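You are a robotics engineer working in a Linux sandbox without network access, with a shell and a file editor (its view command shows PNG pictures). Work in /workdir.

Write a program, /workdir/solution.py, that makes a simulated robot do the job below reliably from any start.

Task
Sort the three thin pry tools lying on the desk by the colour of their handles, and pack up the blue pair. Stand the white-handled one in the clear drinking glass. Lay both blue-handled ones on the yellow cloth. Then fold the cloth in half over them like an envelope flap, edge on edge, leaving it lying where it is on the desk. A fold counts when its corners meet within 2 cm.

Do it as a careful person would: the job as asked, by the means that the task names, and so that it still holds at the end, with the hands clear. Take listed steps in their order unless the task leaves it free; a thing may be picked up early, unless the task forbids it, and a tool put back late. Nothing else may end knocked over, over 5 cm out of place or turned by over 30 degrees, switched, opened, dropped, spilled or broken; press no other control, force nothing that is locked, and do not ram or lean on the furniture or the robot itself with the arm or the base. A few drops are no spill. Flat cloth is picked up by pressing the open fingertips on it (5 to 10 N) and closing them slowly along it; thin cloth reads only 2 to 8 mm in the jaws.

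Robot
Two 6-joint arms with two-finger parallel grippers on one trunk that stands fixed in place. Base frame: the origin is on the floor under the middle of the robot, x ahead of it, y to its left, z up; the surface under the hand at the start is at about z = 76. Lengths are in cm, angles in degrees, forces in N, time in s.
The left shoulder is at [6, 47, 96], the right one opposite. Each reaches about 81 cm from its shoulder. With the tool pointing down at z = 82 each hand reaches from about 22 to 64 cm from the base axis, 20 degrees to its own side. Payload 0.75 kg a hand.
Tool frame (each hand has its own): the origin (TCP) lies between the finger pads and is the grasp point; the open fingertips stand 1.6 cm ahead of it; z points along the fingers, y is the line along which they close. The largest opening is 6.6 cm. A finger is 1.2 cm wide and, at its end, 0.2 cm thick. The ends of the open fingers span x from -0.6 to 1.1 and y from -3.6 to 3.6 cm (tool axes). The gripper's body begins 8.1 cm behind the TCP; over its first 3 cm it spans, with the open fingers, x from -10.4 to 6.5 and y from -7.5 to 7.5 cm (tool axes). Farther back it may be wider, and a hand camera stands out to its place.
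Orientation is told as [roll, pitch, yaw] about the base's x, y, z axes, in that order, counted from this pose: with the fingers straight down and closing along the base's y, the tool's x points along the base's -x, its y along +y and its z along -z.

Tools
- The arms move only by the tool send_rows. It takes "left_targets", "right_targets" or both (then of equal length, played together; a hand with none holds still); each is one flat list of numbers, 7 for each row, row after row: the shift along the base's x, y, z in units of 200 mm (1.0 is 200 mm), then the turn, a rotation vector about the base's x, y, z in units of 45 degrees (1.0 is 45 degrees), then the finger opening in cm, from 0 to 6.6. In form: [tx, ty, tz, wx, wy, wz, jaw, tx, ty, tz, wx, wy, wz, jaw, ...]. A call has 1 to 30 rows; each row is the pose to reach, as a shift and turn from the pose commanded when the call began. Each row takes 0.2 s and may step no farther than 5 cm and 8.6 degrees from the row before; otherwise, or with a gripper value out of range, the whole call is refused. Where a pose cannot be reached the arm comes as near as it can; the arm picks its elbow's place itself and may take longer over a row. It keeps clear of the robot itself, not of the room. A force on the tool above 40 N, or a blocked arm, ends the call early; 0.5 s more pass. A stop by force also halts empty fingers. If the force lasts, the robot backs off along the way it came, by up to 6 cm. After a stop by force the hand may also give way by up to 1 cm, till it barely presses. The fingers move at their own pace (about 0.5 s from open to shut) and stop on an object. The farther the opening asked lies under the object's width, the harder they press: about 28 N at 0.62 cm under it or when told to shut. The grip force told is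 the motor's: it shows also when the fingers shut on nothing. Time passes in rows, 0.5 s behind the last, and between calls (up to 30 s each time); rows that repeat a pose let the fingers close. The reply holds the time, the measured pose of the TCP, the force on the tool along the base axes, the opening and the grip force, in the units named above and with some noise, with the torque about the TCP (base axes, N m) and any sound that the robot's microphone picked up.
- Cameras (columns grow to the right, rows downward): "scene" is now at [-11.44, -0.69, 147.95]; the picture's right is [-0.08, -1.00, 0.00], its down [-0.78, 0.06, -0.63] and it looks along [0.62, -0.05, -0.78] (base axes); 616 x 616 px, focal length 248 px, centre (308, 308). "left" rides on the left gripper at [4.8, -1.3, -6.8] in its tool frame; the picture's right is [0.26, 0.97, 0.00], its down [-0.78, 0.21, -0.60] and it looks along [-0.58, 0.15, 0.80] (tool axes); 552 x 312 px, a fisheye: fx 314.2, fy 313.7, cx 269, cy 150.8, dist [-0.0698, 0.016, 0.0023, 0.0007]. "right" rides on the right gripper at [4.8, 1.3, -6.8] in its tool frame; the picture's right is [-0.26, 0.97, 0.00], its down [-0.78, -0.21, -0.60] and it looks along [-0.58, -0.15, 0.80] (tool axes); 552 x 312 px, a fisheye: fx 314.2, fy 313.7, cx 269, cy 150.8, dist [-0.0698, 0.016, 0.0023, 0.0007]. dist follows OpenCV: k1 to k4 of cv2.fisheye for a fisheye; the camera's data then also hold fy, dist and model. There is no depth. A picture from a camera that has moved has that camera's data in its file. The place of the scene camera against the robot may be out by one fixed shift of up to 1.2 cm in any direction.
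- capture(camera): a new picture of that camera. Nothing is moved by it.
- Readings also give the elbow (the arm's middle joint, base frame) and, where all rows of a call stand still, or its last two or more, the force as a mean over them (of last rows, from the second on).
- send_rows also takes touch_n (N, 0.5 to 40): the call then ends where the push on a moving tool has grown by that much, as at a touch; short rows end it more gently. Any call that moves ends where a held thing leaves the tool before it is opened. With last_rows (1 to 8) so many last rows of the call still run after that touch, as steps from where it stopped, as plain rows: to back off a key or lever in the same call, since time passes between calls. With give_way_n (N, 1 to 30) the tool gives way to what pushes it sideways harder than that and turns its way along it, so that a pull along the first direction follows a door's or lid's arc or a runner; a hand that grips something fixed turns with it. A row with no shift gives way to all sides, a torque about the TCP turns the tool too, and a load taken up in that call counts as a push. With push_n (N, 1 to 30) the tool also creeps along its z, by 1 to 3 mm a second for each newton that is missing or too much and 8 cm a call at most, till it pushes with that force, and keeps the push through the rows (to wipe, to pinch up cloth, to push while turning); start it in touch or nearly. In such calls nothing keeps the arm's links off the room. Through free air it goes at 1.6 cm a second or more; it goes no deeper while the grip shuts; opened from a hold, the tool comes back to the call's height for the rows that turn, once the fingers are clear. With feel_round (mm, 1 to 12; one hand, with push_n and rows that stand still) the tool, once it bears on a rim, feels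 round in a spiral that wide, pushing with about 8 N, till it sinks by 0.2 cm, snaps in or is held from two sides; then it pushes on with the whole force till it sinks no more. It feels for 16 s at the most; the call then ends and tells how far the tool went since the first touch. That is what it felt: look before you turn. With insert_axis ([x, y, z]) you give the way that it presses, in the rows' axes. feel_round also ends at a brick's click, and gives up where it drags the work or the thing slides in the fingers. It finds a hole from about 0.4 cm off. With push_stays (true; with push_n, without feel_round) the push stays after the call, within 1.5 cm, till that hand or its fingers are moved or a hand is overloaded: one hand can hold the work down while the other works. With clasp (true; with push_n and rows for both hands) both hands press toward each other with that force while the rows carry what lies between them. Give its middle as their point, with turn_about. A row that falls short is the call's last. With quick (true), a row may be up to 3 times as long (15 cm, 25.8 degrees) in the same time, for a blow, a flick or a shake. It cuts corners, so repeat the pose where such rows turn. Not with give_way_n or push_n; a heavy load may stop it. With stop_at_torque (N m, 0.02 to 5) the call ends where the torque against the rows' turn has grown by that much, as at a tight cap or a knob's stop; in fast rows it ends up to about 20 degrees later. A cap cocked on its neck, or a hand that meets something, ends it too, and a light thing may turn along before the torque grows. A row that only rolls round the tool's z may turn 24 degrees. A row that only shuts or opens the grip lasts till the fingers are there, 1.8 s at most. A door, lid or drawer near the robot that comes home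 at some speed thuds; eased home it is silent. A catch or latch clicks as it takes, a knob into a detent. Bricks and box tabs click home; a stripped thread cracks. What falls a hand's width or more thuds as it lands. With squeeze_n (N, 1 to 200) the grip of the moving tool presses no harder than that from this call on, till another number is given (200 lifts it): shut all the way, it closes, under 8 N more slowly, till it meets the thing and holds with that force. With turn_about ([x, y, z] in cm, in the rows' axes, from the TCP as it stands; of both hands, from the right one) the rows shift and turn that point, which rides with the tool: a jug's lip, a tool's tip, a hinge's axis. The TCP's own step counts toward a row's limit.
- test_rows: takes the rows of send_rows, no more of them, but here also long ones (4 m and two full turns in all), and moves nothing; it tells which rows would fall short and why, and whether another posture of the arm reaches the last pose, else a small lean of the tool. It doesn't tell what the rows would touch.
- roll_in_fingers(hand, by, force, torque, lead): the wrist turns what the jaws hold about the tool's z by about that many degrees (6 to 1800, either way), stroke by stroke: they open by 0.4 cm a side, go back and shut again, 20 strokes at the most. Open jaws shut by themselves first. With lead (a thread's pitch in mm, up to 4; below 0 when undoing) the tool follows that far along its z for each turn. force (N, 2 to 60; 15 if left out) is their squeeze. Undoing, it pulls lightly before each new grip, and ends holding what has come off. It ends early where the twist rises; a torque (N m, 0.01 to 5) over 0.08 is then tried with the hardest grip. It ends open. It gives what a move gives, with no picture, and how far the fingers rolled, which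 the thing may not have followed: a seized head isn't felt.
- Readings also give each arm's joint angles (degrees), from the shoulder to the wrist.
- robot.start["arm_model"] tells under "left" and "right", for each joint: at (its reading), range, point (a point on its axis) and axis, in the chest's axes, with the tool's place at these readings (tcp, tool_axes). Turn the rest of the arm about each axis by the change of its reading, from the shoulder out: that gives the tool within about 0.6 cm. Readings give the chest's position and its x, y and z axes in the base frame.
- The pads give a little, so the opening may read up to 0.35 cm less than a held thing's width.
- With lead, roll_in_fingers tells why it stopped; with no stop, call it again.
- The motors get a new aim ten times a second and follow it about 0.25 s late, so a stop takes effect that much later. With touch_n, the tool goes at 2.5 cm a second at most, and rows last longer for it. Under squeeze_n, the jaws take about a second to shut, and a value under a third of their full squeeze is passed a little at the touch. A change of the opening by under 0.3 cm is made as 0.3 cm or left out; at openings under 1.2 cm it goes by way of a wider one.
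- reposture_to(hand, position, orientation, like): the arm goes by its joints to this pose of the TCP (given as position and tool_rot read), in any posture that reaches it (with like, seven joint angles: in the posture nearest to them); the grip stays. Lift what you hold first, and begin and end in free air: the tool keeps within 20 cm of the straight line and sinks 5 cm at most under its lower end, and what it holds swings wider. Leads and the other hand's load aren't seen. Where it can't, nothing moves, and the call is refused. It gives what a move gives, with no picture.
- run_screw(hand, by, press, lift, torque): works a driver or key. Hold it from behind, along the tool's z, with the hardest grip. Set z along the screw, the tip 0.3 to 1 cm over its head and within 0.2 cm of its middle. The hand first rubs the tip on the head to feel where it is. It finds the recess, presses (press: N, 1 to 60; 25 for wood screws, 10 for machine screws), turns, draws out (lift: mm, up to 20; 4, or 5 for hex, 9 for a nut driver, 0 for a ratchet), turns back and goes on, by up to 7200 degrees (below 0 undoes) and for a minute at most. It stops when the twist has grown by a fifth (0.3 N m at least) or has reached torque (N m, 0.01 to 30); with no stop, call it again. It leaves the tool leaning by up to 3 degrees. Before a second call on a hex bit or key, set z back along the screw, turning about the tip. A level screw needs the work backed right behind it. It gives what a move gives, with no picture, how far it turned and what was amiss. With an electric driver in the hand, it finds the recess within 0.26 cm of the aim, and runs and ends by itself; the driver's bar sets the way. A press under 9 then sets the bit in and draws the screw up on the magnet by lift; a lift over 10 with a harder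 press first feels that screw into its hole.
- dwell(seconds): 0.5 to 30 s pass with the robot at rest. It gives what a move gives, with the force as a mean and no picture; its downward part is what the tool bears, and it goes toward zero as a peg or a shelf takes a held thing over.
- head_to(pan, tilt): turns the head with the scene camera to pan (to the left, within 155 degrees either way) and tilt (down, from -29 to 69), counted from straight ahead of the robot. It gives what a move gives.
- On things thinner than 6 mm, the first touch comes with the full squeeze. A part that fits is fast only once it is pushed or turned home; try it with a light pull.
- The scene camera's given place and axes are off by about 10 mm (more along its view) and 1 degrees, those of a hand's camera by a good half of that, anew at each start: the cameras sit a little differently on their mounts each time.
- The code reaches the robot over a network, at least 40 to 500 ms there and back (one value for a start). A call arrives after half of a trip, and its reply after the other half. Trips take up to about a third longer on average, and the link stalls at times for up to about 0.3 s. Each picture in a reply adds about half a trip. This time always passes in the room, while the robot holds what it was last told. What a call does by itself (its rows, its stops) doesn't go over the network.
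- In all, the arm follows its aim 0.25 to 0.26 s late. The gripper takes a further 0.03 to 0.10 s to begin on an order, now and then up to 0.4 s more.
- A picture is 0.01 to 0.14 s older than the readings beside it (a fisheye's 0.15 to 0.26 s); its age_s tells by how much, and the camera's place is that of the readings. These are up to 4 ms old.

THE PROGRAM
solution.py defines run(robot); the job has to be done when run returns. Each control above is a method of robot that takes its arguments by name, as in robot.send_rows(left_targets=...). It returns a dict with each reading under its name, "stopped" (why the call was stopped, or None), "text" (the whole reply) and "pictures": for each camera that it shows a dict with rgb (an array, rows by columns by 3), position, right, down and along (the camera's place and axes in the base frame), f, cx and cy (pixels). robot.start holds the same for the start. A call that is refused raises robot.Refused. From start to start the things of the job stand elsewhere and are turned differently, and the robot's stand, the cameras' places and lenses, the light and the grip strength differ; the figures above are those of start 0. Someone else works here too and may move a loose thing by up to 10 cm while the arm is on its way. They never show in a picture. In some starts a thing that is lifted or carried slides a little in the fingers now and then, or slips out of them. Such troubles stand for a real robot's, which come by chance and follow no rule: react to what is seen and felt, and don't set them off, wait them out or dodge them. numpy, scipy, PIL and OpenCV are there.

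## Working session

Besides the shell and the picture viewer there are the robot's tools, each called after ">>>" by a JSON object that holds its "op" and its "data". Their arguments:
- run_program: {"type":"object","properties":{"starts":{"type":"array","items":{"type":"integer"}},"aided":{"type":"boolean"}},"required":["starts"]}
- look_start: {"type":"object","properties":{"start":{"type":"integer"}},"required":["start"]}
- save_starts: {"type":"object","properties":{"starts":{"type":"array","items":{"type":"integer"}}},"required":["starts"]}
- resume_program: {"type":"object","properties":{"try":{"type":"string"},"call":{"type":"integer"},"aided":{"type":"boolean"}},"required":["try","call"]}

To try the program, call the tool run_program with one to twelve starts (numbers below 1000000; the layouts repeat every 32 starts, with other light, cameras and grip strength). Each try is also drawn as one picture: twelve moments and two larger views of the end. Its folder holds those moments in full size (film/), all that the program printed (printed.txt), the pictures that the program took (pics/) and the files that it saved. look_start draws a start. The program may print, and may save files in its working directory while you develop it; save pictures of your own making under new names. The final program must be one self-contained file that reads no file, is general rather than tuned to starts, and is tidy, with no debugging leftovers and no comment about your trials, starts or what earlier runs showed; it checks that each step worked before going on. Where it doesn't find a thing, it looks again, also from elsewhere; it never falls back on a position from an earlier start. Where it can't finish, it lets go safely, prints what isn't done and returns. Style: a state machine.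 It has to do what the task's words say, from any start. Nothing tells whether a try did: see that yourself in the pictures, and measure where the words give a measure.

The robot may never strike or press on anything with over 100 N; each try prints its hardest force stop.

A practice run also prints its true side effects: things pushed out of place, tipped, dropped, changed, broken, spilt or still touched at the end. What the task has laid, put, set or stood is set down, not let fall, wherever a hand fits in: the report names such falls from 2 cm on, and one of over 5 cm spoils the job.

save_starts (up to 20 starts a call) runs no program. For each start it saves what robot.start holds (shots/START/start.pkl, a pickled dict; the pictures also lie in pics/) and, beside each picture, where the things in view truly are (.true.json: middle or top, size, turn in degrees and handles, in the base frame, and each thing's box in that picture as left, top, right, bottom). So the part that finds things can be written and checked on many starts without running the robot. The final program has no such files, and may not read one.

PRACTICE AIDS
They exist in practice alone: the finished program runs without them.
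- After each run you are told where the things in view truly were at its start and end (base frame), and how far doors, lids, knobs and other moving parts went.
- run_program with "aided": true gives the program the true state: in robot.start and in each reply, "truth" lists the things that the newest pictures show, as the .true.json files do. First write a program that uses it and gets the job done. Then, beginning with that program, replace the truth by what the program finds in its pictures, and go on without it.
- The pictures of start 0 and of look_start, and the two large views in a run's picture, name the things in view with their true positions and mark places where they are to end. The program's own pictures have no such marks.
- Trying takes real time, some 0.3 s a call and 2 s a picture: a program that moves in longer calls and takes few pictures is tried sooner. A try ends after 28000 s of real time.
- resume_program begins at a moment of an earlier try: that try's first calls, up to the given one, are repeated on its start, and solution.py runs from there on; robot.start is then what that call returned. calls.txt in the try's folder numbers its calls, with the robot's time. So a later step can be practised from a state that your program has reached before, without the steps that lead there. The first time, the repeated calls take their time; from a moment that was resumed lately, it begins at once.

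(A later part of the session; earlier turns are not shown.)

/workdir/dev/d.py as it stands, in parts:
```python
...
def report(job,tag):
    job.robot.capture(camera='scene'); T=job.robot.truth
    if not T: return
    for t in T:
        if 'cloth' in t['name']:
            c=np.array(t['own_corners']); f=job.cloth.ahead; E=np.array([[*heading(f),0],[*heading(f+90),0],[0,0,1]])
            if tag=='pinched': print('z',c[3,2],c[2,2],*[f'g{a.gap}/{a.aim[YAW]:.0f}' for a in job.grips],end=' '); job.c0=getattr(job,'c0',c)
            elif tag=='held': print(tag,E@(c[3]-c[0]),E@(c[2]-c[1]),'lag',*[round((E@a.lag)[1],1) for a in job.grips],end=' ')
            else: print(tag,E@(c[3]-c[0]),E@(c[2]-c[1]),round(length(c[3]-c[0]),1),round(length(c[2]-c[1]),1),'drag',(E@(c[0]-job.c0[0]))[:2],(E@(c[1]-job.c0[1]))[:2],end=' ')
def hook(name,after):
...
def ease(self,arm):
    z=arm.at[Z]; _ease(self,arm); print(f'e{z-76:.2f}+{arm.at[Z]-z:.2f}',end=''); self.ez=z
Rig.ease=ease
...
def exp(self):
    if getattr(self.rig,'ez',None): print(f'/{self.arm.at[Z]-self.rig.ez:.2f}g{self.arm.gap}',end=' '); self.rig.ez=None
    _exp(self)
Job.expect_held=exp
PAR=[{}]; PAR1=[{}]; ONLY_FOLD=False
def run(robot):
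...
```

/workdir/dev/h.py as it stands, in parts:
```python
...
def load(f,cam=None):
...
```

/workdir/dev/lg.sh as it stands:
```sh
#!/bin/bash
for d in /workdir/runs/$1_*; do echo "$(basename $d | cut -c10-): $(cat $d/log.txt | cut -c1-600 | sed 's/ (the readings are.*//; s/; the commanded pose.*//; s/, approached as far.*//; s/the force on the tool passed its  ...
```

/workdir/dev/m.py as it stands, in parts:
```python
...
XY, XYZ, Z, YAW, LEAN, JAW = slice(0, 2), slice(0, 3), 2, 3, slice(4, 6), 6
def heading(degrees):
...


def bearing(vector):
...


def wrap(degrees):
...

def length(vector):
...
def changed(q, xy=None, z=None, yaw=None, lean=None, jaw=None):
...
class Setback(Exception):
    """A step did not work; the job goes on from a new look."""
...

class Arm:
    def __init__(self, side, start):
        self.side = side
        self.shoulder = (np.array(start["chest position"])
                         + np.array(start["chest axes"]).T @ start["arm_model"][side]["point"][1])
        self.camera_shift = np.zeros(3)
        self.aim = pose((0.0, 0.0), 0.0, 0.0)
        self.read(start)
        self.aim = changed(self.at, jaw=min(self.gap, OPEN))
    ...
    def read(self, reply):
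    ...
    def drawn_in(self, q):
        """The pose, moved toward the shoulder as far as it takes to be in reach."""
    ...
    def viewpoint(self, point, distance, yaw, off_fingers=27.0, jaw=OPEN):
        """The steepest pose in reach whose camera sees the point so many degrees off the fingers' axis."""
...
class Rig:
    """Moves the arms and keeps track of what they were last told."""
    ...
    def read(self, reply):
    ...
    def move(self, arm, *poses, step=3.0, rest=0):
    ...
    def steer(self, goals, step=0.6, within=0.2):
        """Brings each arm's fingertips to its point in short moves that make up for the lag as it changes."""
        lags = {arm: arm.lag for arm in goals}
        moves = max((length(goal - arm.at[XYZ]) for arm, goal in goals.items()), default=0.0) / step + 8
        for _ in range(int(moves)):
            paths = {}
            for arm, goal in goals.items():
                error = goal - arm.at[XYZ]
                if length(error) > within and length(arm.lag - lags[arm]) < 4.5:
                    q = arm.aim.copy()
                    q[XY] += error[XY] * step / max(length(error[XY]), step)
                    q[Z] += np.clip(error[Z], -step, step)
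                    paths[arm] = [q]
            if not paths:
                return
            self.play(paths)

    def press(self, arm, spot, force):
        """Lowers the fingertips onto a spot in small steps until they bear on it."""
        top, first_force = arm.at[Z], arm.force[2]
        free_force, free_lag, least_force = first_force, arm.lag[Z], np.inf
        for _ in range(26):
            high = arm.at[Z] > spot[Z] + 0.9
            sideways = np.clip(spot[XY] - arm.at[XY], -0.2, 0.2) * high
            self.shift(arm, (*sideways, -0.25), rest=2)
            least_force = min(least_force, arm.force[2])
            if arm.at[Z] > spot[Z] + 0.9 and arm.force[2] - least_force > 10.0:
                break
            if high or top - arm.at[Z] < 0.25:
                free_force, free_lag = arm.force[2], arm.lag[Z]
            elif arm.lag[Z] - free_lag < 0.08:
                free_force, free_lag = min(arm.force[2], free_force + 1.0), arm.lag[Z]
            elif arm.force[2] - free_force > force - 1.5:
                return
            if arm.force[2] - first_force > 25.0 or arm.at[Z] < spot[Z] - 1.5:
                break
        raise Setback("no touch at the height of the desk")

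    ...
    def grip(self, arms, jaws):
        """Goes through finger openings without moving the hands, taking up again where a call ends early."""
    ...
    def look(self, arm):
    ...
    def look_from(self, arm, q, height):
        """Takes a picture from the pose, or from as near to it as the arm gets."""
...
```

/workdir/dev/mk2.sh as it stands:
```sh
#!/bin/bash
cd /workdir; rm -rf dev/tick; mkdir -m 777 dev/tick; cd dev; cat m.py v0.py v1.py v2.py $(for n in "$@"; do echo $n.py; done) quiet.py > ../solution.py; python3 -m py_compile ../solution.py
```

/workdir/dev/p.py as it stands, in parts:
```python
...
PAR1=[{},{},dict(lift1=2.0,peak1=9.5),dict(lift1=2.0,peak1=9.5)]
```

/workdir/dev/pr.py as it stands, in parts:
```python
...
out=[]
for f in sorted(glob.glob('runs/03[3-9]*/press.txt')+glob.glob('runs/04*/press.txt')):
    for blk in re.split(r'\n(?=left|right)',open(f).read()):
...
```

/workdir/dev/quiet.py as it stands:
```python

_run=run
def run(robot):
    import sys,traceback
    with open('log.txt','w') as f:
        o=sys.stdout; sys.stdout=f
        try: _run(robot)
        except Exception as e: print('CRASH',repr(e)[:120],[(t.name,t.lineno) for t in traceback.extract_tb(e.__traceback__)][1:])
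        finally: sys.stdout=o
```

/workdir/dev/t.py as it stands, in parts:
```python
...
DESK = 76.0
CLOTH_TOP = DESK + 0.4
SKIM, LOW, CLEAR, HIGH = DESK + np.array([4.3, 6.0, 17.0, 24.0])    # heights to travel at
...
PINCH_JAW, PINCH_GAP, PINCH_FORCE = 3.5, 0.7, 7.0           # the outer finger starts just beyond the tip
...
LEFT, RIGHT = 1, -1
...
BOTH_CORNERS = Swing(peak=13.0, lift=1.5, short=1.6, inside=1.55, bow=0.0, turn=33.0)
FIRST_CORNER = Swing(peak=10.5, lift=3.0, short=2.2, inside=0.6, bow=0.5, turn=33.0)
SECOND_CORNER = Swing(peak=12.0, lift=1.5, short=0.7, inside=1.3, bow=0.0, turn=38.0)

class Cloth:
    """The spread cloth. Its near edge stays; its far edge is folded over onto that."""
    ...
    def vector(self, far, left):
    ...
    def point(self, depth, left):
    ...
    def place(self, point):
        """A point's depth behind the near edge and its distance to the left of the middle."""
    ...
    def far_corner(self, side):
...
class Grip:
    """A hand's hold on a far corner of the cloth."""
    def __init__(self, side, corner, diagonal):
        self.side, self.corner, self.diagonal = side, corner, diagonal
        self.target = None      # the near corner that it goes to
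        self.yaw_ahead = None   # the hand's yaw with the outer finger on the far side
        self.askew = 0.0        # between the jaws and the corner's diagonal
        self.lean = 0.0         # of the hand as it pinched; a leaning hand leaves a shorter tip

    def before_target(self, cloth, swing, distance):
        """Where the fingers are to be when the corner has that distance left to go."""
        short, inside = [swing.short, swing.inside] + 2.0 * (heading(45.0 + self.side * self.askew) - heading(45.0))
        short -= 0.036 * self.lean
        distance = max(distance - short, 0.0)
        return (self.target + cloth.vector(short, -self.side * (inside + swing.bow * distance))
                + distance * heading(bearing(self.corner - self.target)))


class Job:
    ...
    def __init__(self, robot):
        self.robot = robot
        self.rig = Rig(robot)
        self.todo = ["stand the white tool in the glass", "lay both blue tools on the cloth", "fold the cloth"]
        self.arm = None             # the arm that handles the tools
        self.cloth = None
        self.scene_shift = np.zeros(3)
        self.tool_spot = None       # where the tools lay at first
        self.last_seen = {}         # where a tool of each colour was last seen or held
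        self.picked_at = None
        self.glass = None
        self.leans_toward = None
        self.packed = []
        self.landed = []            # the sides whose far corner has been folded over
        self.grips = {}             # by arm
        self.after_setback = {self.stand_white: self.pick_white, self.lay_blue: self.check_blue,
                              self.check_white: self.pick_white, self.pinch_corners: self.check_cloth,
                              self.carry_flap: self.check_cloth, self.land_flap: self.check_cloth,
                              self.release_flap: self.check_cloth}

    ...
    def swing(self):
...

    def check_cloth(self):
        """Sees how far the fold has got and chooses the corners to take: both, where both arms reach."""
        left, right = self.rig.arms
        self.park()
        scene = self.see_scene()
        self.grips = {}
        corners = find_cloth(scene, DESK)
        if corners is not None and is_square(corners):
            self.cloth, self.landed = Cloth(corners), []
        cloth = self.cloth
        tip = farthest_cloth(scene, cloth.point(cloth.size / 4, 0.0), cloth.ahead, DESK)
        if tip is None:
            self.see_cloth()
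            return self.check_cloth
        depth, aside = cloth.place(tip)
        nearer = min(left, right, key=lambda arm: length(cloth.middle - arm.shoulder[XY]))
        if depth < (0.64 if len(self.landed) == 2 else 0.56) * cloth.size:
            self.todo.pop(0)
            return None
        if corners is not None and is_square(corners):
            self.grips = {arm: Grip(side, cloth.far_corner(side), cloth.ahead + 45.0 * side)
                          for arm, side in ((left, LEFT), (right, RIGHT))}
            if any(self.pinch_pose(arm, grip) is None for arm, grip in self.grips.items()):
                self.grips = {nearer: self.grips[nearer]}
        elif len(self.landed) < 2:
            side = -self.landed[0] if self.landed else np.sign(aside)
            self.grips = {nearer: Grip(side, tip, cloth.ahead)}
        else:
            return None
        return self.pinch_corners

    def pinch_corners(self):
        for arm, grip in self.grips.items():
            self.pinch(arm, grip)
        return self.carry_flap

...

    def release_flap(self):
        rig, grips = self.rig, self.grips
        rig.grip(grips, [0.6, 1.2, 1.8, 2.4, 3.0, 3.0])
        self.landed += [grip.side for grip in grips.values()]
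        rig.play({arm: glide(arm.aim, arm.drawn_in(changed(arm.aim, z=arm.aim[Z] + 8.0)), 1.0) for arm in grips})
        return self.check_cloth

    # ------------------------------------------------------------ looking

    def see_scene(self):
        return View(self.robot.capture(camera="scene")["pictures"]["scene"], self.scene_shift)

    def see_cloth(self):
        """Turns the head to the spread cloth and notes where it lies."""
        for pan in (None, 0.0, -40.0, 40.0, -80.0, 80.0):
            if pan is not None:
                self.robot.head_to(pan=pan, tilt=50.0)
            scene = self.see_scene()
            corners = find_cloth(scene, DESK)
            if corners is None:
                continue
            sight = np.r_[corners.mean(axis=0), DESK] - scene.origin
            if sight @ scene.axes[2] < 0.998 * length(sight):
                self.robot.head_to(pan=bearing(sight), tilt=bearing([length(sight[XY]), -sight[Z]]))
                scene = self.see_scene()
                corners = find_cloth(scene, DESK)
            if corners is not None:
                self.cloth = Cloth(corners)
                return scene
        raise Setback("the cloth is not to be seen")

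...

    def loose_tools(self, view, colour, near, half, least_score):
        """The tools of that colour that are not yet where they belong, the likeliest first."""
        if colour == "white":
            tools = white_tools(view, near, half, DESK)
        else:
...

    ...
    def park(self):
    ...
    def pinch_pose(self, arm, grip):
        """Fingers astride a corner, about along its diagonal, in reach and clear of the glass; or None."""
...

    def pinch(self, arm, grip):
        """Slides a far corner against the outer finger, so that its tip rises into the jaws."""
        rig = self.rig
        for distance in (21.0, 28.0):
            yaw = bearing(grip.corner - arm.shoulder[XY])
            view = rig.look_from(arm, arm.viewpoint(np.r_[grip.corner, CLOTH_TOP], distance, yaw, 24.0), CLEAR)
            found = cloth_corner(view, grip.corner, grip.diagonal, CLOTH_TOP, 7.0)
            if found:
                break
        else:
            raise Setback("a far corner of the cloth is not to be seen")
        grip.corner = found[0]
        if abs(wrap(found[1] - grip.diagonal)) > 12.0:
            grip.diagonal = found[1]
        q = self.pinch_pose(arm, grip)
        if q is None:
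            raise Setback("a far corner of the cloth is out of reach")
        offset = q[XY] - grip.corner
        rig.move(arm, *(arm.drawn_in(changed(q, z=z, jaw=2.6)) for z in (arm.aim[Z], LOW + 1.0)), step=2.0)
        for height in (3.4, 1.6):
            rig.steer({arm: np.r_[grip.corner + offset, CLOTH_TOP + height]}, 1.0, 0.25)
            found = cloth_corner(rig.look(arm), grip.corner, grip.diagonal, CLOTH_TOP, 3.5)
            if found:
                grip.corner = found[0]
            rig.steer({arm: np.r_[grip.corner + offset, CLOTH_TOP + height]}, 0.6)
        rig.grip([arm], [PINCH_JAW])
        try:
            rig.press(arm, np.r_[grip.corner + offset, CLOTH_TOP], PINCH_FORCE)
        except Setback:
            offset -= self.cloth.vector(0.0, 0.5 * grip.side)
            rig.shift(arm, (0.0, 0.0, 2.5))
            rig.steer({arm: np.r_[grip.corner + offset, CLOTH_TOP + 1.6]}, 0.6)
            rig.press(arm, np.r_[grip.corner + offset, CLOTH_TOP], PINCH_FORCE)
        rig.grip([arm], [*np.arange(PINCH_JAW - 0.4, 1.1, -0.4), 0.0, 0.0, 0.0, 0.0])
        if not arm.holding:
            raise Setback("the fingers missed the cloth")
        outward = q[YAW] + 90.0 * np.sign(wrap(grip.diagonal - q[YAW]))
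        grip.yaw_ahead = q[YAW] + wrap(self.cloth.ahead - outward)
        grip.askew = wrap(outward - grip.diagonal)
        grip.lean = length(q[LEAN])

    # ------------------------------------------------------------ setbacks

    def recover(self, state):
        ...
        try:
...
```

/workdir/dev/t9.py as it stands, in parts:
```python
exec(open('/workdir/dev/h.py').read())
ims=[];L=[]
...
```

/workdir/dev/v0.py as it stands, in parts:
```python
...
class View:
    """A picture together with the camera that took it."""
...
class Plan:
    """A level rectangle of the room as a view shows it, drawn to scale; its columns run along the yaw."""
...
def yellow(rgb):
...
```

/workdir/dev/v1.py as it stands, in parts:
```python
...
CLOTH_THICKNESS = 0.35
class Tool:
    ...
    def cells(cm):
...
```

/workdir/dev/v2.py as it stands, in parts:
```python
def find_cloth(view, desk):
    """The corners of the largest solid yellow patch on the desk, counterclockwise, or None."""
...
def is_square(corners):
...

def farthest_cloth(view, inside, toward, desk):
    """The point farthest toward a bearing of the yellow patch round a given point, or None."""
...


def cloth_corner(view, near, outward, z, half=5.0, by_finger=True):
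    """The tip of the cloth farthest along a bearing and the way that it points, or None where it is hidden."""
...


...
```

```bash
cd /workdir/dev && python3 - <<'E'
t=open('t.py').read(); m=open('m.py').read(); v2=open('v2.py').read(); d=open('d.py').read()
def rep(s,a,b,n=1):
    assert s.count(a)==n,(a,s.count(a)); return s.replace(a,b)
m=rep(m,'''class Arm:''','''class Blocked(Setback):
    """A hand met something on its way down."""


class Arm:''')
m=rep(m,"""            if not paths:
                return
            self.play(paths)
""","""            if not paths:
                return
            self.play(paths)
            if any(arm.force[2] > 17.0 for arm in paths):
                raise Blocked("something is under the hand")
""")
m=rep(m,"""            if arm.at[Z] > spot[Z] + 0.9 and arm.force[2] - least_force > 10.0:
                break
""","""            if arm.at[Z] > spot[Z] + 0.9 and arm.force[2] - least_force > 5.0:
                raise Blocked("something is under the fingers")
""")
t=rep(t,t[t.index("    def pinch(self"):t.index("    # ------------------------------------------------------------ setbacks")],'''    def pinch(self, arm, grip):
        """Slides a far corner against the outer finger, so that its tip rises into the jaws."""
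        rig = self.rig
        self.see_far_corner(arm, grip)
        q = self.pinch_pose(arm, grip)
        if q is None:
            raise Setback("a far corner of the cloth is out of reach")
        rig.move(arm, *(arm.drawn_in(changed(q, z=z, jaw=2.6)) for z in (arm.aim[Z], LOW + 1.0)), step=2.0)
        offset = q[XY] - grip.corner
        while True:
            try:
                self.come_down_on(arm, grip, offset + grip.inset * self.cloth.vector(0.35, -grip.side))
                break
            except Blocked:
                rig.move(arm, changed(arm.aim, z=arm.aim[Z] + 3.0, jaw=2.6), step=1.0)
                grip.inset += 0.7
                if grip.inset > 2.5:
                    raise
        rig.grip([arm], [*np.arange(PINCH_JAW - 0.4, 1.1, -0.4), 0.0, 0.0, 0.0, 0.0])
        if not arm.holding:
            raise Setback("the fingers missed the cloth")
        outward = q[YAW] + 90.0 * np.sign(wrap(grip.diagonal - q[YAW]))
        grip.yaw_ahead = q[YAW] + wrap(self.cloth.ahead - outward)
        grip.askew = wrap(outward - grip.diagonal)
        grip.lean = length(q[LEAN])

    def come_down_on(self, arm, grip, offset):
        """Brings the open fingertips to bear at an offset from the corner, looking at it on the way."""
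        rig = self.rig
        for height in (3.4, 1.6):
            rig.steer({arm: np.r_[grip.corner + offset, CLOTH_TOP + height]}, 1.0 if height > 3.0 else 0.6, 0.25)
            found = cloth_corner(rig.look(arm), grip.corner, grip.diagonal, CLOTH_TOP, 3.5)
            if found:
                grip.corner = found[0]
            rig.steer({arm: np.r_[grip.corner + offset, CLOTH_TOP + height]}, 0.6)
        rig.grip([arm], [PINCH_JAW])
        rig.press(arm, np.r_[grip.corner + offset, CLOTH_TOP], PINCH_FORCE)

''')
t=rep(t,"""    def loose_tools(self""",'''    def see_far_corner(self, arm, grip):
        yaw = bearing(grip.corner - arm.shoulder[XY])
        for distance in (21.0, 28.0):
            q = arm.viewpoint(np.r_[grip.corner, CLOTH_TOP], distance, yaw, 24.0)
            found = cloth_corner(self.rig.look_from(arm, q, CLEAR), grip.corner, grip.diagonal, CLOTH_TOP, 7.0)
            if found:
                grip.corner = found[0]
                if abs(wrap(found[1] - grip.diagonal)) > 12.0:
                    grip.diagonal = found[1]
                return
        raise Setback("a far corner of the cloth is not to be seen")

    def loose_tools(self''')
t=rep(t,"""        self.lean = 0.0 ""","""        self.inset = 0.0        # of the fingers along the far edge, to keep clear of things beside the cloth
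        self.lean = 0.0 """)
t=rep(t,"self.side * (inside + swing.bow * distance))","self.side * (inside + self.inset + swing.bow * distance))")
t=rep(t,t[t.index("    def check_cloth("):t.index("    def pinch_corners(")],'''    def check_cloth(self):
        """Sees how far the fold has got and chooses the corners to take: both, where both arms reach."""
        left, right = self.rig.arms
        self.grips = {}
        self.park()
        scene = self.see_scene()
        corners = find_cloth(scene, DESK)
        if corners is None:
            scene = self.see_cloth(spread=False)
            corners = find_cloth(scene, DESK)
        nearer = min(left, right, key=lambda arm: length(self.cloth.middle - arm.shoulder[XY]))
        if is_square(corners):
            self.cloth = cloth = Cloth(corners)
            self.landed = []
            self.grips = {arm: Grip(side, cloth.far_corner(side), cloth.ahead + 45.0 * side)
                          for arm, side in ((left, LEFT), (right, RIGHT))}
            if any(self.pinch_pose(arm, grip) is None for arm, grip in self.grips.items()):
                self.grips = {nearer: self.grips[nearer]}
                self.grips[nearer].inset = 0.7
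            return self.pinch_corners
        cloth = self.cloth
        tip = trailing_corner(scene, cloth.point(0.0, 0.0), cloth.ahead, cloth.size, DESK)
        if tip is None or len(self.landed) == 2:
            return self.check_fold
        side = -self.landed[0] if self.landed else np.sign(cloth.place(tip)[1])
        self.grips = {nearer: Grip(side, tip, cloth.ahead)}
        return self.pinch_corners

''')
t=rep(t,"""    # ------------------------------------------------------------ looking
""",'''    def check_fold(self):
        if not is_folded(self.see_scene(), self.cloth.size, DESK):
            raise Setback("the cloth does not lie edge on edge")
        self.todo.pop(0)
        return None

    # ------------------------------------------------------------ looking
''')
t=rep(t,'''    def see_cloth(self):
        """Turns the head to the spread cloth and notes where it lies."""''','''    def see_cloth(self, spread=True):
        """Turns the head to the cloth; of the spread cloth it notes where it lies."""''')
t=rep(t,"""                self.cloth = Cloth(corners)
                return scene""","""                self.cloth = Cloth(corners) if spread else self.cloth
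                return scene""")
t=rep(t,"peak=10.5, lift=3.0, short=2.2, inside=0.6, bow=0.5","peak=10.0, lift=2.3, short=2.1, inside=0.3, bow=0.0")
t=rep(t,"short=0.7, inside=1.3","short=0.9, inside=1.1")
v2=rep(v2,v2[v2.index("def farthest_cloth("):v2.index("def cloth_corner(")],'''def trailing_corner(view, near_edge, ahead, size, desk):
    """The corner of a part-folded cloth that still lies beyond the fold, or None."""
    plan = Plan(view, near_edge + size / 2 * heading(ahead), 0.75 * size, desk + CLOTH_THICKNESS, 0.2, ahead)
    parts, _ = ndimage.label(ndimage.binary_opening(yellow(plan.rgb) & plan.seen, iterations=2))
    inside = np.bincount(parts[np.abs(plan.across) < size / 4][:, np.abs(plan.along + size / 4) < size / 4].ravel())[1:]
    if not inside.any():
        return None
    cloth = parts == 1 + np.argmax(inside)
    rows = np.flatnonzero(cloth.sum(axis=1) > plan.cells(size / 4))
    far = len(plan.along) - 1 - np.argmax(cloth[rows, ::-1], axis=1)
    tip = int(np.mean(np.flatnonzero(far >= far.max() - 1)))
    if far.max() - max(far[:plan.cells(1.5)].min(), far[-plan.cells(1.5):].min()) < plan.cells(1.0) and far.max() - np.percentile(far, 30) < plan.cells(8.0):
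        return None
    return plan.xy[rows[tip], far.max()] if far.max() - np.percentile(far, 30) > plan.cells(2.5) else None


def is_folded(view, size, desk):
    """Whether the cloth shows as a plain rectangle of half its size."""
    corners = find_cloth(view, desk)
    if corners is None:
        return False
    short, long = sorted(np.diff(corners[:3], axis=0), key=length)
    plan = Plan(view, corners.mean(axis=0), (length(long) / 2 - 2.5, length(short) / 2 - 2.5),
                desk + CLOTH_THICKNESS, 0.2, bearing(long))
    return abs(length(short) / size - 0.5) < 0.08 and length(long) > 0.9 * size and yellow(plan.rgb).mean() > 0.995


''')
d=rep(d,"PAR=[{}]; PAR1","""_steer=Rig.steer
def steer(self,goals,*a):
    pl=self.play
    def play(p): pl(p); self.fmax=max(getattr(self,'fmax',0),*[a.force[2] for a in p])
    self.play=play
    try: _steer(self,goals,*a)
    finally: del self.play
Rig.steer=steer
hook('finish',lambda j:print('fmax',getattr(j.rig,'fmax',0)))
PAR=[{}]; PAR1""")
d=rep(d,"""*[f'g{a.gap}/{a.aim[YAW]:.0f}' for a in job.grips]""","""*[f'g{a.gap}/{a.aim[YAW]:.0f}/{g.inset:.1f}' for a,g in job.grips.items()]""")
d=rep(d,"print(f'e{z-76:.2f}+{arm.at[Z]-z:.2f}',end=''); self.ez=z","self.ez=z")
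d=rep(d,"print(f'/{self.arm.at[Z]-self.rig.ez:.2f}g{self.arm.gap}',end=' '); self.rig.ez=None","print(f'e{self.arm.at[Z]-self.rig.ez:.2f}',end=' '); self.rig.ez=None")
open('t.py','w').write(t); open('m.py','w').write(m); open('v2.py','w').write(v2); open('d.py','w').write(d)
E
cd /workdir; cat > dev/c8.py <<'E'
"trailing_corner / is_folded on the stored check_cloth pictures"
exec(open('/workdir/dev/h.py').read())
for D in sorted(glob.glob('runs/02[7-9]_*')+glob.glob('runs/03*')+glob.glob('runs/04*')):
    F=sorted(glob.glob(D+'/cap_*checkcloth_scene.pkl')); box=None; out=[]
    for f in F:
        d=pickle.load(open(f,'rb')); v=View(d['pictures']['scene']); c=find_cloth(v,76.)
        T=[np.array(t['own_corners']) for t in d.get('truth') or [] if 'cloth' in t['name']]
        if c is None: out.append('NONE'); continue
        if is_square(c):
            e=np.roll(c,1,0)-c; size=np.linalg.norm(e,axis=1).mean(); near=min(c+e/2,key=length); box=(near,bearing(c.mean(0)-near),size); continue
        if box is None or not T: continue
        tip=trailing_corner(v,*box,76.); T=T[0]; g=max(length(T[3]-T[0]),length(T[2]-T[1]))
        out.append(f"[gap {g:.1f} {'F' if is_folded(v,box[2],76.) else '-'} {'' if tip is None else 'tip %.1f'%length(tip-T[3,:2])}]")
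    if out: print(D[5:].replace('_start',':'),*out[:3],end='; ')
E
python3 dev/c8.py
```

```text
028:18 NONE [gap 3.3 F tip 15.7]; 028:21 [gap 1.5 F ]; 028:50 NONE [gap 2.9 F ]; 028:53 [gap 1.8 F ]; 028:75 [gap 20.4 - tip 4.5] [gap 14.3 F tip 9.0]; 028:82 NONE [gap 1.6 F ]; 028:85 [gap 2.7 F ]; 029:11 [gap 27.9 - tip 0.8] [gap 2.1 F ]; 029:18 [gap 22.4 - tip 3.5]; 029:21 [gap 3.6 F ]; 029:43 [gap 25.2 - tip 2.0] [gap 1.9 F ]; 029:50 [gap 24.1 - tip 1.5]; 029:75 [gap 23.9 - tip 3.3]; 029:82 [gap 17.9 - tip 5.2] [gap 5.5 - ]; 029:85 [gap 2.5 F ]; 033:10 [gap 1.2 F ]; 033:12 [gap 1.3 F ]; 033:14 [gap 1.1 F ]; 033:5 [gap 1.2 F ]; 035:117 [gap 1.4 F ]; 035:17 [gap 1.8 F ]; 035:22 [gap 1.1 F ]; 035:23 [gap 1.3 F ]; 035:24 [gap 1.0 F ]; 035:8 [gap 0.9 F ]; 035:9 [gap 0.8 F ]; 036:1 [gap 1.7 F ]; 036:117 [gap 1.0 F ]; 036:16 [gap 0.9 F ]; 036:2 [gap 1.5 F ]; 036:3 [gap 1.3 F ]; 036:4 [gap 1.3 F ]; 036:6 [gap 1.4 F ]; 036:7 [gap 1.2 F ]; 037:107 [gap 24.5 - tip 1.0] [gap 1.4 F ]; 037:114 [gap 14.1 - ]; 037:18 [gap 23.0 - tip 2.9] [gap 1.3 F ]; 037:43 [gap 21.3 F tip 2.4]; 037:50 [gap 18.3 - tip 8.3] [gap 2.9 - ]; 037:75 [gap 22.3 - tip 2.9] [gap 1.4 F ]; 037:82 [gap 15.1 - ] [gap 7.4 - tip 29.4]; 
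```

```bash
cd /workdir/dev && python3 - <<'E'
t=open('t.py').read(); v2=open('v2.py').read()
def rep(s,a,b,n=1):
    assert s.count(a)==n,(a,s.count(a)); return s.replace(a,b)
v2=rep(v2,v2[v2.index("def trailing_corner("):v2.index("def is_folded(")],'''def trailing_corner(view, middle, ahead, size, desk):
    """The corner of a part-folded cloth that still points out beyond the fold, or None."""
    plan = Plan(view, middle, 0.75 * size, desk + CLOTH_THICKNESS, 0.2, ahead)
    parts, _ = ndimage.label(ndimage.binary_opening(yellow(plan.rgb) & plan.seen, iterations=2))
    near_half = parts[np.abs(plan.across) < size / 4][:, np.abs(plan.along + size / 4) < size / 4]
    if not near_half.any():
        return None
    cloth = parts == 1 + np.argmax(np.bincount(near_half.ravel())[1:])
    rows = np.flatnonzero(cloth.sum(axis=1) > plan.cells(size / 4))
    if len(rows) < plan.cells(size / 2):
        return None
    far = len(plan.along) - 1 - np.argmax(cloth[rows, ::-1], axis=1)
    tip = int(np.median(np.flatnonzero(far == far.max())))
    if far[tip] - np.percentile(far, 30) < plan.cells(2.5) or min(tip, len(rows) - tip) < plan.cells(3.0):
        return None
    return plan.xy[rows[tip], far[tip]]


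''')
t=rep(t,t[t.index("        self.grips = {}\n        self.park()"):t.index("            self.cloth = cloth = Cloth(corners)")],'''        self.grips = {}
        self.park()
        scene = self.see_scene()
        corners = find_cloth(scene, DESK)
        nearer = min(left, right, key=lambda arm: length(self.cloth.middle - arm.shoulder[XY]))
        if corners is not None and is_square(corners):
''')
t=rep(t,"trailing_corner(scene, cloth.point(0.0, 0.0), cloth.ahead","trailing_corner(scene, cloth.middle, cloth.ahead")
t=rep(t,'''    def see_cloth(self, spread=True):
        """Turns the head to the cloth; of the spread cloth it notes where it lies."""''','''    def see_cloth(self):
        """Turns the head to the spread cloth and notes where it lies."""''')
t=rep(t,"Cloth(corners) if spread else self.cloth","Cloth(corners)")
t=rep(t,'''        if not is_folded(self.see_scene(), self.cloth.size, DESK):
            raise Setback("the cloth does not lie edge on edge")
        self.todo.pop(0)
        return None
''','''        if not self.landed:
            self.see_cloth()
            raise Setback("the cloth is not as it was")
        if is_folded(self.see_scene(), self.cloth.size, DESK):
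            self.todo.pop(0)
        return None
''')
t=rep(t,"self.release_flap: self.check_cloth}","self.release_flap: self.check_cloth, self.check_fold: self.check_cloth}")
open('t.py','w').write(t); open('v2.py','w').write(v2)
E
cd /workdir; sed -i "s/if c is None: out.append('NONE'); continue/pass/; s/if is_square(c):/if c is not None and is_square(c):/; s/box=(near,/box=(c.mean(0),/" dev/c8.py; python3 dev/c8.py | tr ';' '\n' | grep -v '^ 03[356]' | tr '\n' ';'
cat > dev/p.py <<'E'
ONLY_FOLD=False
PAR1=[{},{},{},{},dict(bow1=0.2),dict(bow1=0.2),dict(bow1=0.2),dict(bow1=0.2)]
E
bash dev/mk2.sh t d p
```

```text
028:18 [gap 29.5 - tip 2.5] [gap 3.3 F ]; 028:21 [gap 1.5 F ]; 028:50 [gap 30.0 - tip 1.7] [gap 2.9 F ]; 028:53 [gap 1.8 F ]; 028:75 [gap 20.4 - tip 4.6] [gap 14.3 F ]; 028:82 [gap 29.6 - tip 2.8] [gap 1.6 F ]; 028:85 [gap 2.7 F ]; 029:11 [gap 27.9 - tip 0.9] [gap 2.1 F ]; 029:18 [gap 22.4 - tip 3.7]; 029:21 [gap 3.6 F ]; 029:43 [gap 25.2 - tip 1.8] [gap 1.9 F ]; 029:50 [gap 24.1 - tip 1.5]; 029:75 [gap 23.9 - tip 3.3]; 029:82 [gap 17.9 - tip 5.2] [gap 5.5 - ]; 029:85 [gap 2.5 F ]; 037:107 [gap 24.5 - tip 0.9] [gap 1.4 F ]; 037:114 [gap 14.1 - ]; 037:18 [gap 23.0 - tip 2.8] [gap 1.3 F ]; 037:43 [gap 21.3 F tip 2.4]; 037:50 [gap 18.3 - tip 8.2] [gap 2.9 - ]; 037:75 [gap 22.3 - tip 3.1] [gap 1.4 F ]; 037:82 [gap 15.1 - ] [gap 7.4 - ]; ;
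```

>>> {"op": "run_program", "data": {"starts": [11,18,43,50,75,82,107,114], "aided": true}}

```text
start 11: the program ran to its end; ended at 383 s after 344 calls; force stops 0; side effects: none; picture: runs/038_start11/film.png
truly, at the start (base frame, cm): pry tool middle [59.6, -32.7, 76.4], turned -135.0 degrees; beaker top [64.8, -51.4, 77.2], turned 140.0 degrees; pry tool middle [56.0, -36.2, 76.4], turned -135.0 degrees; microfibre cloth middle [44.5, -61.9, 76.3], its own corners [[44.8, -38.3, 76.3], [21.8, -61.0, 76.4], [44.1, -84.4, 76.5], [67.0, -61.7, 76.7]], 100% lying open; pry tool middle [52.5, -39.8, 76.4], turned -135.0 degrees; right desk area top [44.5, -61.8, 76.0], turned -135.0 degrees; rinsing glass middle [64.8, -51.4, 80.6], turned 140.0 degrees
truly, at the end (base frame, cm): pry tool middle [66.1, -51.4, 82.6], turned 136.0 degrees; beaker top [64.8, -51.4, 77.2], turned 140.0 degrees; microfibre cloth middle [38.6, -56.0, 76.7], its own corners [[44.4, -38.4, 76.3], [22.1, -61.7, 76.4], [22.3, -62.3, 77.0], [43.6, -38.7, 77.4]], 52% lying open; right desk area top [44.5, -61.8, 76.0], turned -135.0 degrees
truly, parts that move: task lamp switch slides from 0 (shut) to 7 (open) mm: 0 at the start, 0 to 0 on the way, 0 at the end; start button slides from 0 (shut) to 3 (open) mm: -0 at the start, -0 to -0 on the way, -0 at the end; b button slides from 0 (shut) to 3 (open) mm: -0 at the start, -0 to -0 on the way, -0 at the end; joystick turns from 0 (shut) to -12 (open) degrees: -0 at the start, -0 to -0 on the way, -0 at the end; arcade control panel turns from 0 (shut) to 75 (open) degrees: -0 at the start, -0 to -0 on the way, -0 at the end; y button slides from 0 (shut) to 3 (open) mm: -0 at the start, -0 to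 -0 on the way, -0 at the end; select button slides from 0 (shut) to 3 (open) mm: -0 at the start, -0 to -0 on the way, -0 at the end; a button slides from 0 (shut) to 3 (open) mm: -0 at the start, -0 to -0 on the way, -0 at the end

start 18: the program ran to its end; ended at 325 s after 284 calls; force stops 0; side effects: none; picture: runs/038_start18/film.png
truly, at the start (base frame, cm): pry tool middle [59.6, -32.7, 76.4], turned -135.0 degrees; beaker top [64.9, -49.8, 77.2], turned 30.0 degrees; pry tool middle [56.0, -36.2, 76.4], turned -135.0 degrees; microfibre cloth middle [44.5, -61.9, 76.3], its own corners [[44.8, -38.2, 76.3], [21.8, -61.0, 76.4], [44.1, -84.4, 76.5], [67.0, -61.7, 76.7]], 100% lying open; pry tool middle [52.5, -39.8, 76.4], turned -135.0 degrees; right desk area top [44.6, -61.8, 76.0], turned -135.0 degrees; rinsing glass middle [64.9, -49.8, 80.6], turned 30.0 degrees
truly, at the end (base frame, cm): pry tool middle [65.2, -48.5, 82.7], turned 108.0 degrees; beaker top [64.9, -49.8, 77.2], turned 30.0 degrees; pry tool middle [39.1, -57.4, 76.8], turned -40.0 degrees; microfibre cloth middle [39.5, -58.2, 76.9], its own corners [[45.1, -39.1, 76.3], [22.2, -62.0, 76.5], [22.5, -62.9, 77.4], [50.9, -52.2, 77.3]], 52% lying open; pry tool middle [37.3, -55.7, 76.8], turned -41.0 degrees; right desk area top [44.6, -61.8, 76.0], turned -135.0 degrees
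truly, parts that move: task lamp switch slides from 0 (shut) to 7 (open) mm: 0 at the start, 0 to 0 on the way, 0 at the end; start button slides from 0 (shut) to 3 (open) mm: -0 at the start, -0 to -0 on the way, -0 at the end; select button slides from 0 (shut) to 3 (open) mm: -0 at the start, -0 to -0 on the way, -0 at the end; joystick turns from 0 (shut) to -12 (open) degrees: -0 at the start, -0 to -0 on the way, -0 at the end; b button slides from 0 (shut) to 3 (open) mm: -0 at the start, -0 to -0 on the way, -0 at the end; arcade control panel turns from 0 (shut) to 75 (open) degrees: -0 at the start, -0 to -0 on the way, -0 at the end; y button slides from 0 (shut) to 3 (open) mm: -0 at the start, -0 to -0 on the way, -0 at the end; x button slides from 0 (shut) to 3 (open) mm: -0 at the start, -0 to -0 on the way, -0 at the end

start 43: the program ran to its end; ended at 446 s after 341 calls; force stops 0; side effects: none; picture: runs/038_start43/film.png
truly, at the start (base frame, cm): pry tool middle [59.6, -32.7, 76.4], turned -135.0 degrees; beaker top [64.8, -51.4, 77.2], turned 140.0 degrees; pry tool middle [56.0, -36.2, 76.4], turned -135.0 degrees; microfibre cloth middle [44.5, -61.9, 76.3], its own corners [[44.8, -38.3, 76.3], [21.8, -61.0, 76.4], [44.1, -84.4, 76.5], [67.0, -61.7, 76.7]], 100% lying open; pry tool middle [52.5, -39.8, 76.4], turned -135.0 degrees; right desk area top [44.5, -61.8, 76.0], turned -135.0 degrees
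truly, at the end (base frame, cm): pry tool middle [66.0, -51.2, 82.6], turned 152.0 degrees; beaker top [64.8, -51.4, 77.2], turned 140.0 degrees; microfibre cloth middle [38.5, -56.1, 76.7], its own corners [[45.5, -39.0, 76.3], [21.8, -60.8, 76.4], [21.5, -61.2, 77.0], [44.7, -39.2, 77.1]], 53% lying open; pry tool middle [37.2, -56.3, 76.8], turned 120.0 degrees; right desk area top [44.5, -61.8, 76.0], turned -135.0 degrees
truly, parts that move: start button slides from 0 (shut) to 3 (open) mm: -0 at the start, -0 to -0 on the way, -0 at the end; select button slides from 0 (shut) to 3 (open) mm: -0 at the start, -0 to -0 on the way, -0 at the end; b button slides from 0 (shut) to 3 (open) mm: -0 at the start, -0 to -0 on the way, -0 at the end; joystick turns from 0 (shut) to -12 (open) degrees: -0 at the start, -0 to -0 on the way, -0 at the end; a button slides from 0 (shut) to 3 (open) mm: -0 at the start, -0 to -0 on the way, -0 at the end; arcade control panel turns from 0 (shut) to 75 (open) degrees: -0 at the start, -0 to -0 on the way, -0 at the end; r button slides from 0 (shut) to 3 (open) mm: -0 at the start, -0 to -0 on the way, -0 at the end; y button slides from 0 (shut) to 3 (open) mm: -0 at the start, -0 to -0 on the way, -0 at the end

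start 50: the program ran to its end; ended at 317 s after 263 calls; force stops 0; side effects: none; picture: runs/038_start50/film.png
truly, at the start (base frame, cm): pry tool middle [59.6, -32.7, 76.4], turned -135.0 degrees; beaker top [64.9, -49.8, 77.2], turned 30.0 degrees; pry tool middle [56.0, -36.2, 76.4], turned -135.0 degrees; microfibre cloth middle [44.5, -61.9, 76.3], its own corners [[44.8, -38.3, 76.3], [21.8, -61.0, 76.4], [44.1, -84.4, 76.5], [67.0, -61.7, 76.7]], 100% lying open; pry tool middle [52.5, -39.8, 76.4], turned -135.0 degrees; right desk area top [44.5, -61.8, 76.0], turned -135.0 degrees; rinsing glass middle [64.9, -49.8, 80.6], turned 30.0 degrees
truly, at the end (base frame, cm): pry tool middle [65.5, -48.8, 82.6], turned 118.0 degrees; beaker top [64.9, -49.8, 77.2], turned 30.0 degrees; pry tool middle [38.5, -58.1, 76.8], turned -47.0 degrees; microfibre cloth middle [38.9, -58.6, 77.0], its own corners [[46.0, -39.7, 76.3], [21.8, -61.1, 76.4], [21.5, -62.4, 77.2], [49.2, -53.2, 77.2]], 52% lying open; pry tool middle [36.6, -55.7, 76.8], turned -46.0 degrees; right desk area top [44.5, -61.8, 76.0], turned -135.0 degrees
truly, parts that move: start button slides from 0 (shut) to 3 (open) mm: -0 at the start, -0 to -0 on the way, -0 at the end; joystick turns from 0 (shut) to -12 (open) degrees: -0 at the start, -0 to -0 on the way, -0 at the end; r button slides from 0 (shut) to 3 (open) mm: -0 at the start, -0 to -0 on the way, -0 at the end; arcade control panel turns from 0 (shut) to 75 (open) degrees: -0 at the start, -0 to -0 on the way, -0 at the end; select button slides from 0 (shut) to 3 (open) mm: -0 at the start, -0 to -0 on the way, -0 at the end; b button slides from 0 (shut) to 3 (open) mm: -0 at the start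, -0 to -0 on the way, -0 at the end; a button slides from 0 (shut) to 3 (open) mm: -0 at the start, -0 to -0 on the way, -0 at the end; y button slides from 0 (shut) to 3 (open) mm: -0 at the start, -0 to -0 on the way, -0 at the end

start 75: the program ran to its end; ended at 432 s after 335 calls; force stops 0; side effects: none; picture: runs/038_start75/film.png
truly, at the start (base frame, cm): pry tool middle [59.6, -32.7, 76.4], turned -135.0 degrees; beaker top [64.8, -51.4, 77.2], turned 140.0 degrees; pry tool middle [56.0, -36.2, 76.4], turned -135.0 degrees; microfibre cloth middle [44.5, -61.9, 76.3], its own corners [[44.8, -38.3, 76.3], [21.8, -61.0, 76.4], [44.1, -84.4, 76.5], [67.0, -61.7, 76.7]], 100% lying open; pry tool middle [52.5, -39.8, 76.4], turned -135.0 degrees; right desk area top [44.5, -61.8, 76.0], turned -135.0 degrees
truly, at the end (base frame, cm): pry tool middle [66.0, -51.5, 82.6], turned 151.0 degrees; beaker top [64.8, -51.4, 77.2], turned 140.0 degrees; microfibre cloth middle [38.7, -55.9, 76.7], its own corners [[44.4, -38.4, 76.3], [22.2, -61.8, 76.4], [22.5, -62.1, 77.0], [43.9, -38.6, 77.0]], 52% lying open; pry tool middle [38.7, -56.6, 76.8], turned -55.0 degrees; right desk area top [44.5, -61.8, 76.0], turned -135.0 degrees
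truly, parts that move: start button slides from 0 (shut) to 3 (open) mm: -0 at the start, -0 to -0 on the way, -0 at the end; joystick turns from 0 (shut) to -12 (open) degrees: -0 at the start, -0 to -0 on the way, -0 at the end; b button slides from 0 (shut) to 3 (open) mm: -0 at the start, -0 to -0 on the way, -0 at the end; arcade control panel turns from 0 (shut) to 75 (open) degrees: -0 at the start, -0 to -0 on the way, -0 at the end; a button slides from 0 (shut) to 3 (open) mm: -0 at the start, -0 to -0 on the way, -0 at the end; y button slides from 0 (shut) to 3 (open) mm: -0 at the start, -0 to -0 on the way, -0 at the end; x button slides from 0 (shut) to 3 (open) mm: -0 at the start, -0 to -0 on the way, -0 at the end; l button slides from 0 (shut) to 3 (open) mm: -0 at the start, -0 to -0 on the way, -0 at the end

start 82: the program ran to its end; ended at 369 s after 264 calls; force stops 0; side effects: none; picture: runs/038_start82/film.png
truly, at the start (base frame, cm): pry tool middle [59.6, -32.7, 76.4], turned -135.0 degrees; beaker top [64.9, -49.8, 77.2], turned 30.0 degrees; pry tool middle [56.0, -36.2, 76.4], turned -135.0 degrees; microfibre cloth middle [44.5, -61.9, 76.3], its own corners [[44.8, -38.3, 76.3], [21.8, -61.0, 76.4], [44.1, -84.4, 76.5], [67.0, -61.7, 76.7]], 100% lying open; pry tool middle [52.5, -39.8, 76.4], turned -135.0 degrees; right desk area top [44.5, -61.8, 76.0], turned -135.0 degrees; rinsing glass middle [64.9, -49.8, 80.6], turned 30.0 degrees
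truly, at the end (base frame, cm): pry tool middle [65.9, -49.2, 82.6], turned -156.0 degrees; beaker top [64.9, -49.8, 77.2], turned 30.0 degrees; pry tool middle [38.0, -57.6, 76.8], turned -45.0 degrees; microfibre cloth middle [39.5, -58.4, 76.9], its own corners [[45.2, -39.1, 76.3], [22.1, -61.8, 76.5], [22.7, -62.9, 77.4], [50.8, -52.5, 77.3]], 53% lying open; pry tool middle [36.1, -55.2, 76.8], turned -45.0 degrees; right desk area top [44.5, -61.8, 76.0], turned -135.0 degrees
truly, parts that move: task lamp switch slides from 0 (shut) to 7 (open) mm: 0 at the start, 0 to 0 on the way, 0 at the end; start button slides from 0 (shut) to 3 (open) mm: -0 at the start, -0 to -0 on the way, -0 at the end; joystick turns from 0 (shut) to -12 (open) degrees: -0 at the start, -0 to -0 on the way, -0 at the end; arcade control panel turns from 0 (shut) to 75 (open) degrees: -0 at the start, -0 to -0 on the way, -0 at the end; select button slides from 0 (shut) to 3 (open) mm: -0 at the start, -0 to -0 on the way, -0 at the end; b button slides from 0 (shut) to 3 (open) mm: -0 at the start, -0 to -0 on the way, -0 at the end; a button slides from 0 (shut) to 3 (open) mm: -0 at the start, -0 to -0 on the way, -0 at the end; r button slides from 0 (shut) to 3 (open) mm: -0 at the start, -0 to -0 on the way, -0 at the end

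start 107: the program ran to its end; ended at 392 s after 341 calls; force stops 0; side effects: none; picture: runs/038_start107/film.png
truly, at the start (base frame, cm): pry tool middle [59.6, -32.7, 76.4], turned -135.0 degrees; beaker top [64.8, -51.4, 77.2], turned 140.0 degrees; pry tool middle [56.0, -36.2, 76.4], turned -135.0 degrees; microfibre cloth middle [44.5, -61.9, 76.3], its own corners [[44.8, -38.3, 76.3], [21.8, -61.0, 76.4], [44.1, -84.4, 76.5], [67.0, -61.7, 76.7]], 100% lying open; pry tool middle [52.5, -39.8, 76.4], turned -135.0 degrees; right desk area top [44.5, -61.8, 76.0], turned -135.0 degrees; rinsing glass middle [64.8, -51.4, 80.6], turned 140.0 degrees
truly, at the end (base frame, cm): pry tool middle [66.0, -51.0, 82.6], turned 124.0 degrees; beaker top [64.8, -51.4, 77.2], turned 140.0 degrees; microfibre cloth middle [38.2, -55.3, 76.7], its own corners [[45.2, -38.7, 76.3], [21.9, -60.8, 76.4], [21.1, -59.8, 77.0], [44.4, -37.9, 76.9]], 53% lying open; right desk area top [44.5, -61.8, 76.0], turned -135.0 degrees
truly, parts that move: task lamp switch slides from 0 (shut) to 7 (open) mm: 0 at the start, 0 to 0 on the way, 0 at the end; start button slides from 0 (shut) to 3 (open) mm: -0 at the start, -0 to -0 on the way, -0 at the end; select button slides from 0 (shut) to 3 (open) mm: -0 at the start, -0 to -0 on the way, -0 at the end; b button slides from 0 (shut) to 3 (open) mm: -0 at the start, -0 to -0 on the way, -0 at the end; joystick turns from 0 (shut) to -12 (open) degrees: -0 at the start, -0 to -0 on the way, -0 at the end; a button slides from 0 (shut) to 3 (open) mm: -0 at the start, -0 to -0 on the way, -0 at the end; arcade control panel turns from 0 (shut) to 75 (open) degrees: -0 at the start, -0 to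 -0 on the way, -0 at the end; y button slides from 0 (shut) to 3 (open) mm: -0 at the start, -0 to -0 on the way, -0 at the end

start 114: the program ran to its end; ended at 293 s after 262 calls; force stops 0; side effects: none; picture: runs/038_start114/film.png
truly, at the start (base frame, cm): pry tool middle [59.6, -32.7, 76.4], turned -135.0 degrees; beaker top [64.9, -49.8, 77.2], turned 30.0 degrees; pry tool middle [56.0, -36.2, 76.4], turned -135.0 degrees; microfibre cloth middle [44.5, -61.9, 76.3], its own corners [[44.8, -38.2, 76.3], [21.8, -61.0, 76.4], [44.1, -84.4, 76.5], [67.0, -61.7, 76.7]], 100% lying open; pry tool middle [52.5, -39.8, 76.4], turned -135.0 degrees; right desk area top [44.6, -61.8, 76.0], turned -135.0 degrees; rinsing glass middle [64.9, -49.8, 80.6], turned 30.0 degrees
truly, at the end (base frame, cm): pry tool middle [65.6, -48.9, 82.6], turned 153.0 degrees; beaker top [64.9, -49.8, 77.2], turned 30.0 degrees; pry tool middle [38.8, -57.9, 76.8], turned -42.0 degrees; microfibre cloth middle [39.5, -58.2, 76.9], its own corners [[45.0, -39.1, 76.3], [22.4, -62.2, 76.5], [22.7, -62.7, 77.6], [50.2, -51.7, 77.3]], 52% lying open; pry tool middle [36.7, -55.6, 76.8], turned -42.0 degrees; right desk area top [44.6, -61.8, 76.0], turned -135.0 degrees
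truly, parts that move: task lamp switch slides from 0 (shut) to 7 (open) mm: 0 at the start, 0 to 0 on the way, 0 at the end; joystick turns from 0 (shut) to -12 (open) degrees: -0 at the start, -0 to -0 on the way, -0 at the end; arcade control panel turns from 0 (shut) to 75 (open) degrees: -0 at the start, -0 to -0 on the way, -0 at the end; r button slides from 0 (shut) to 3 (open) mm: -0 at the start, -0 to -0 on the way, -0 at the end; start button slides from 0 (shut) to 3 (open) mm: -0 at the start, -0 to -0 on the way, -0 at the end; select button slides from 0 (shut) to 3 (open) mm: -0 at the start, -0 to -0 on the way, -0 at the end; b button slides from 0 (shut) to 3 (open) mm: -0 at the start, -0 to -0 on the way, -0 at the end; a button slides from 0 (shut) to 3 (open) mm: -0 at the start, -0 to -0 on the way, -0 at the end
```

```bash
cd /workdir && bash dev/lg.sh 038 | sed 's/e0\.[0-9]* //g' | cut -c1-700; L=""; for s in 11 43 75 107 18 50 82 114; do L="$L $(ls runs/038_start$s/cap_*checkcloth_scene.pkl | sed -n '2p')"; done; python3 dev/pl.py 4 $L
```

```text
43: 0 pick_blue: the blue tool is not where it was z 76.7 77.4 g0.23/0/0.7 held [22.8 -13.5 0.2] [2.6 -1.8 3.2] lag 0.1 LAID [22.9 -13.5 0.2] [1.9 -2.7 1.1] 26.6 3.5 drag [1.2 0.5] [-1.1 0.6] z 76.9 78.0 g0.46/45/0.0 held [0.6 -1.8 2.6] [0.1 -0.6 0.6] lag -0.5 LAID [-0.4 -0.7 0.8] [0.1 -0.5 0.6] 1.1 0.8 drag [0.6 0.4] [-1.3 0.6] Done. fmax 8.0 
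107: 1 e-0.02 z 76.7 76.7 g0.25/-2/0.7 held [23.1 -12.9 0.2] [2.5 -0.6 3.1] lag 0.1 LAID [23.1 -12.9 0.2] [1.3 -2.4 1.2] 26.5 3.0 drag [1. 0.4] [-0.9 0.3] z 77.1 78.0 g0.5/43/0.0 held [0.8 -1.5 2.8] [-1.3 0.2 0.6] lag -0.4 LAID [-1.1 -0. 0.6] [-1.3 0.1 0.6] 1.3 1.4 drag [0.3 0.3] [-1.1 0.5] Done. fmax 8.6 
50: 2 z 76.7 77.5 g0.59/-4/0.7 held [12.2 -6.5 0.9] [2.2 0.1 2.9] lag 0.0 LAID [12.2 -6.5 0.9] [0.8 -1.1 0.8] 13.9 1.6 drag [1.4 0.5] [-1.5 0.4] Not done: fold the cloth fmax 7.9 
11: 3 pick_blue: the blue tool is not where it was z 76.7 76.8 g0.56/-4/0.7 held [26. -12.3 0.2] [2.7 -0.9 3.1] lag -0.0 LAID [26. -12.3 0.2] [2.4 -2.5 1.6] 28.7 3.9 drag [0.4 0.2] [-0.1 0.1] z 77.2 78.6 g0.47/41/0.0 held [1.2 -1.6 2.7] [0.6 -0.2 0.6] lag -0.1 LAID [-0.3 -0.8 1.1] [0.6 -0.2 0.6] 1.4 0.9 drag [-0.5 -0.1] [-0.2 0.1] Done. fmax 8.6 
82: 4 bow1=0.2 z 76.7 77.0 g0.67/-4/0.7 held [13.8 -4.6 1.] [2.3 0.9 2.9] lag 0.2 LAID [13.8 -4.6 1.] [1.2 -0.3 0.9] 14.6 1.5 drag [0.4 0.2] [-0.6 0.1] Not done: fold the cloth fmax 8.1 
114: 5 bow1=0.2 z 76.7 77.1 g0.27/-1/0.7 held [12.7 -4.9 1.] [2.6 0.7 2.8] lag 0.1 LAID [12.7 -4.9 1.] [0.6 -0.1 1.1] 13.7 1.2 drag [0.2 0.1] [-0.4 0.1] Not done: fold the cloth fmax 8.2 
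75: 6 bow1=0.2 z 76.7 76.9 g0.46/0/0.7 held [25. -12.9 0.2] [2.8 -0.9 3.1] lag -0.1 LAID [25. -12.9 0.2] [2.4 -2.4 1.7] 28.1 3.8 drag [0.3 0.1] [-0.3 0.1] z 77.0 78.8 g0.4/45/0.0 held [1.1 -1.7 2.7] [0.4 -0. 0.6] lag -0.1 LAID [-0.2 -0.5 0.7] [0.4 -0. 0.6] 0.9 0.7 drag [-0.6 0.] [-0.3 0.1] Done. fmax 8.0 
18: 7 bow1=0.2 z 76.7 77.1 g0.54/-1/0.7 held [13.5 -4.9 1.] [2.2 0.5 2.7] lag 0.2 LAID [13.5 -4.9 1.] [0.9 -0.4 0.9] 14.4 1.3 drag [0.4 0.1] [-0.4 0.1] Not done: fold the cloth fmax 7.9 
```

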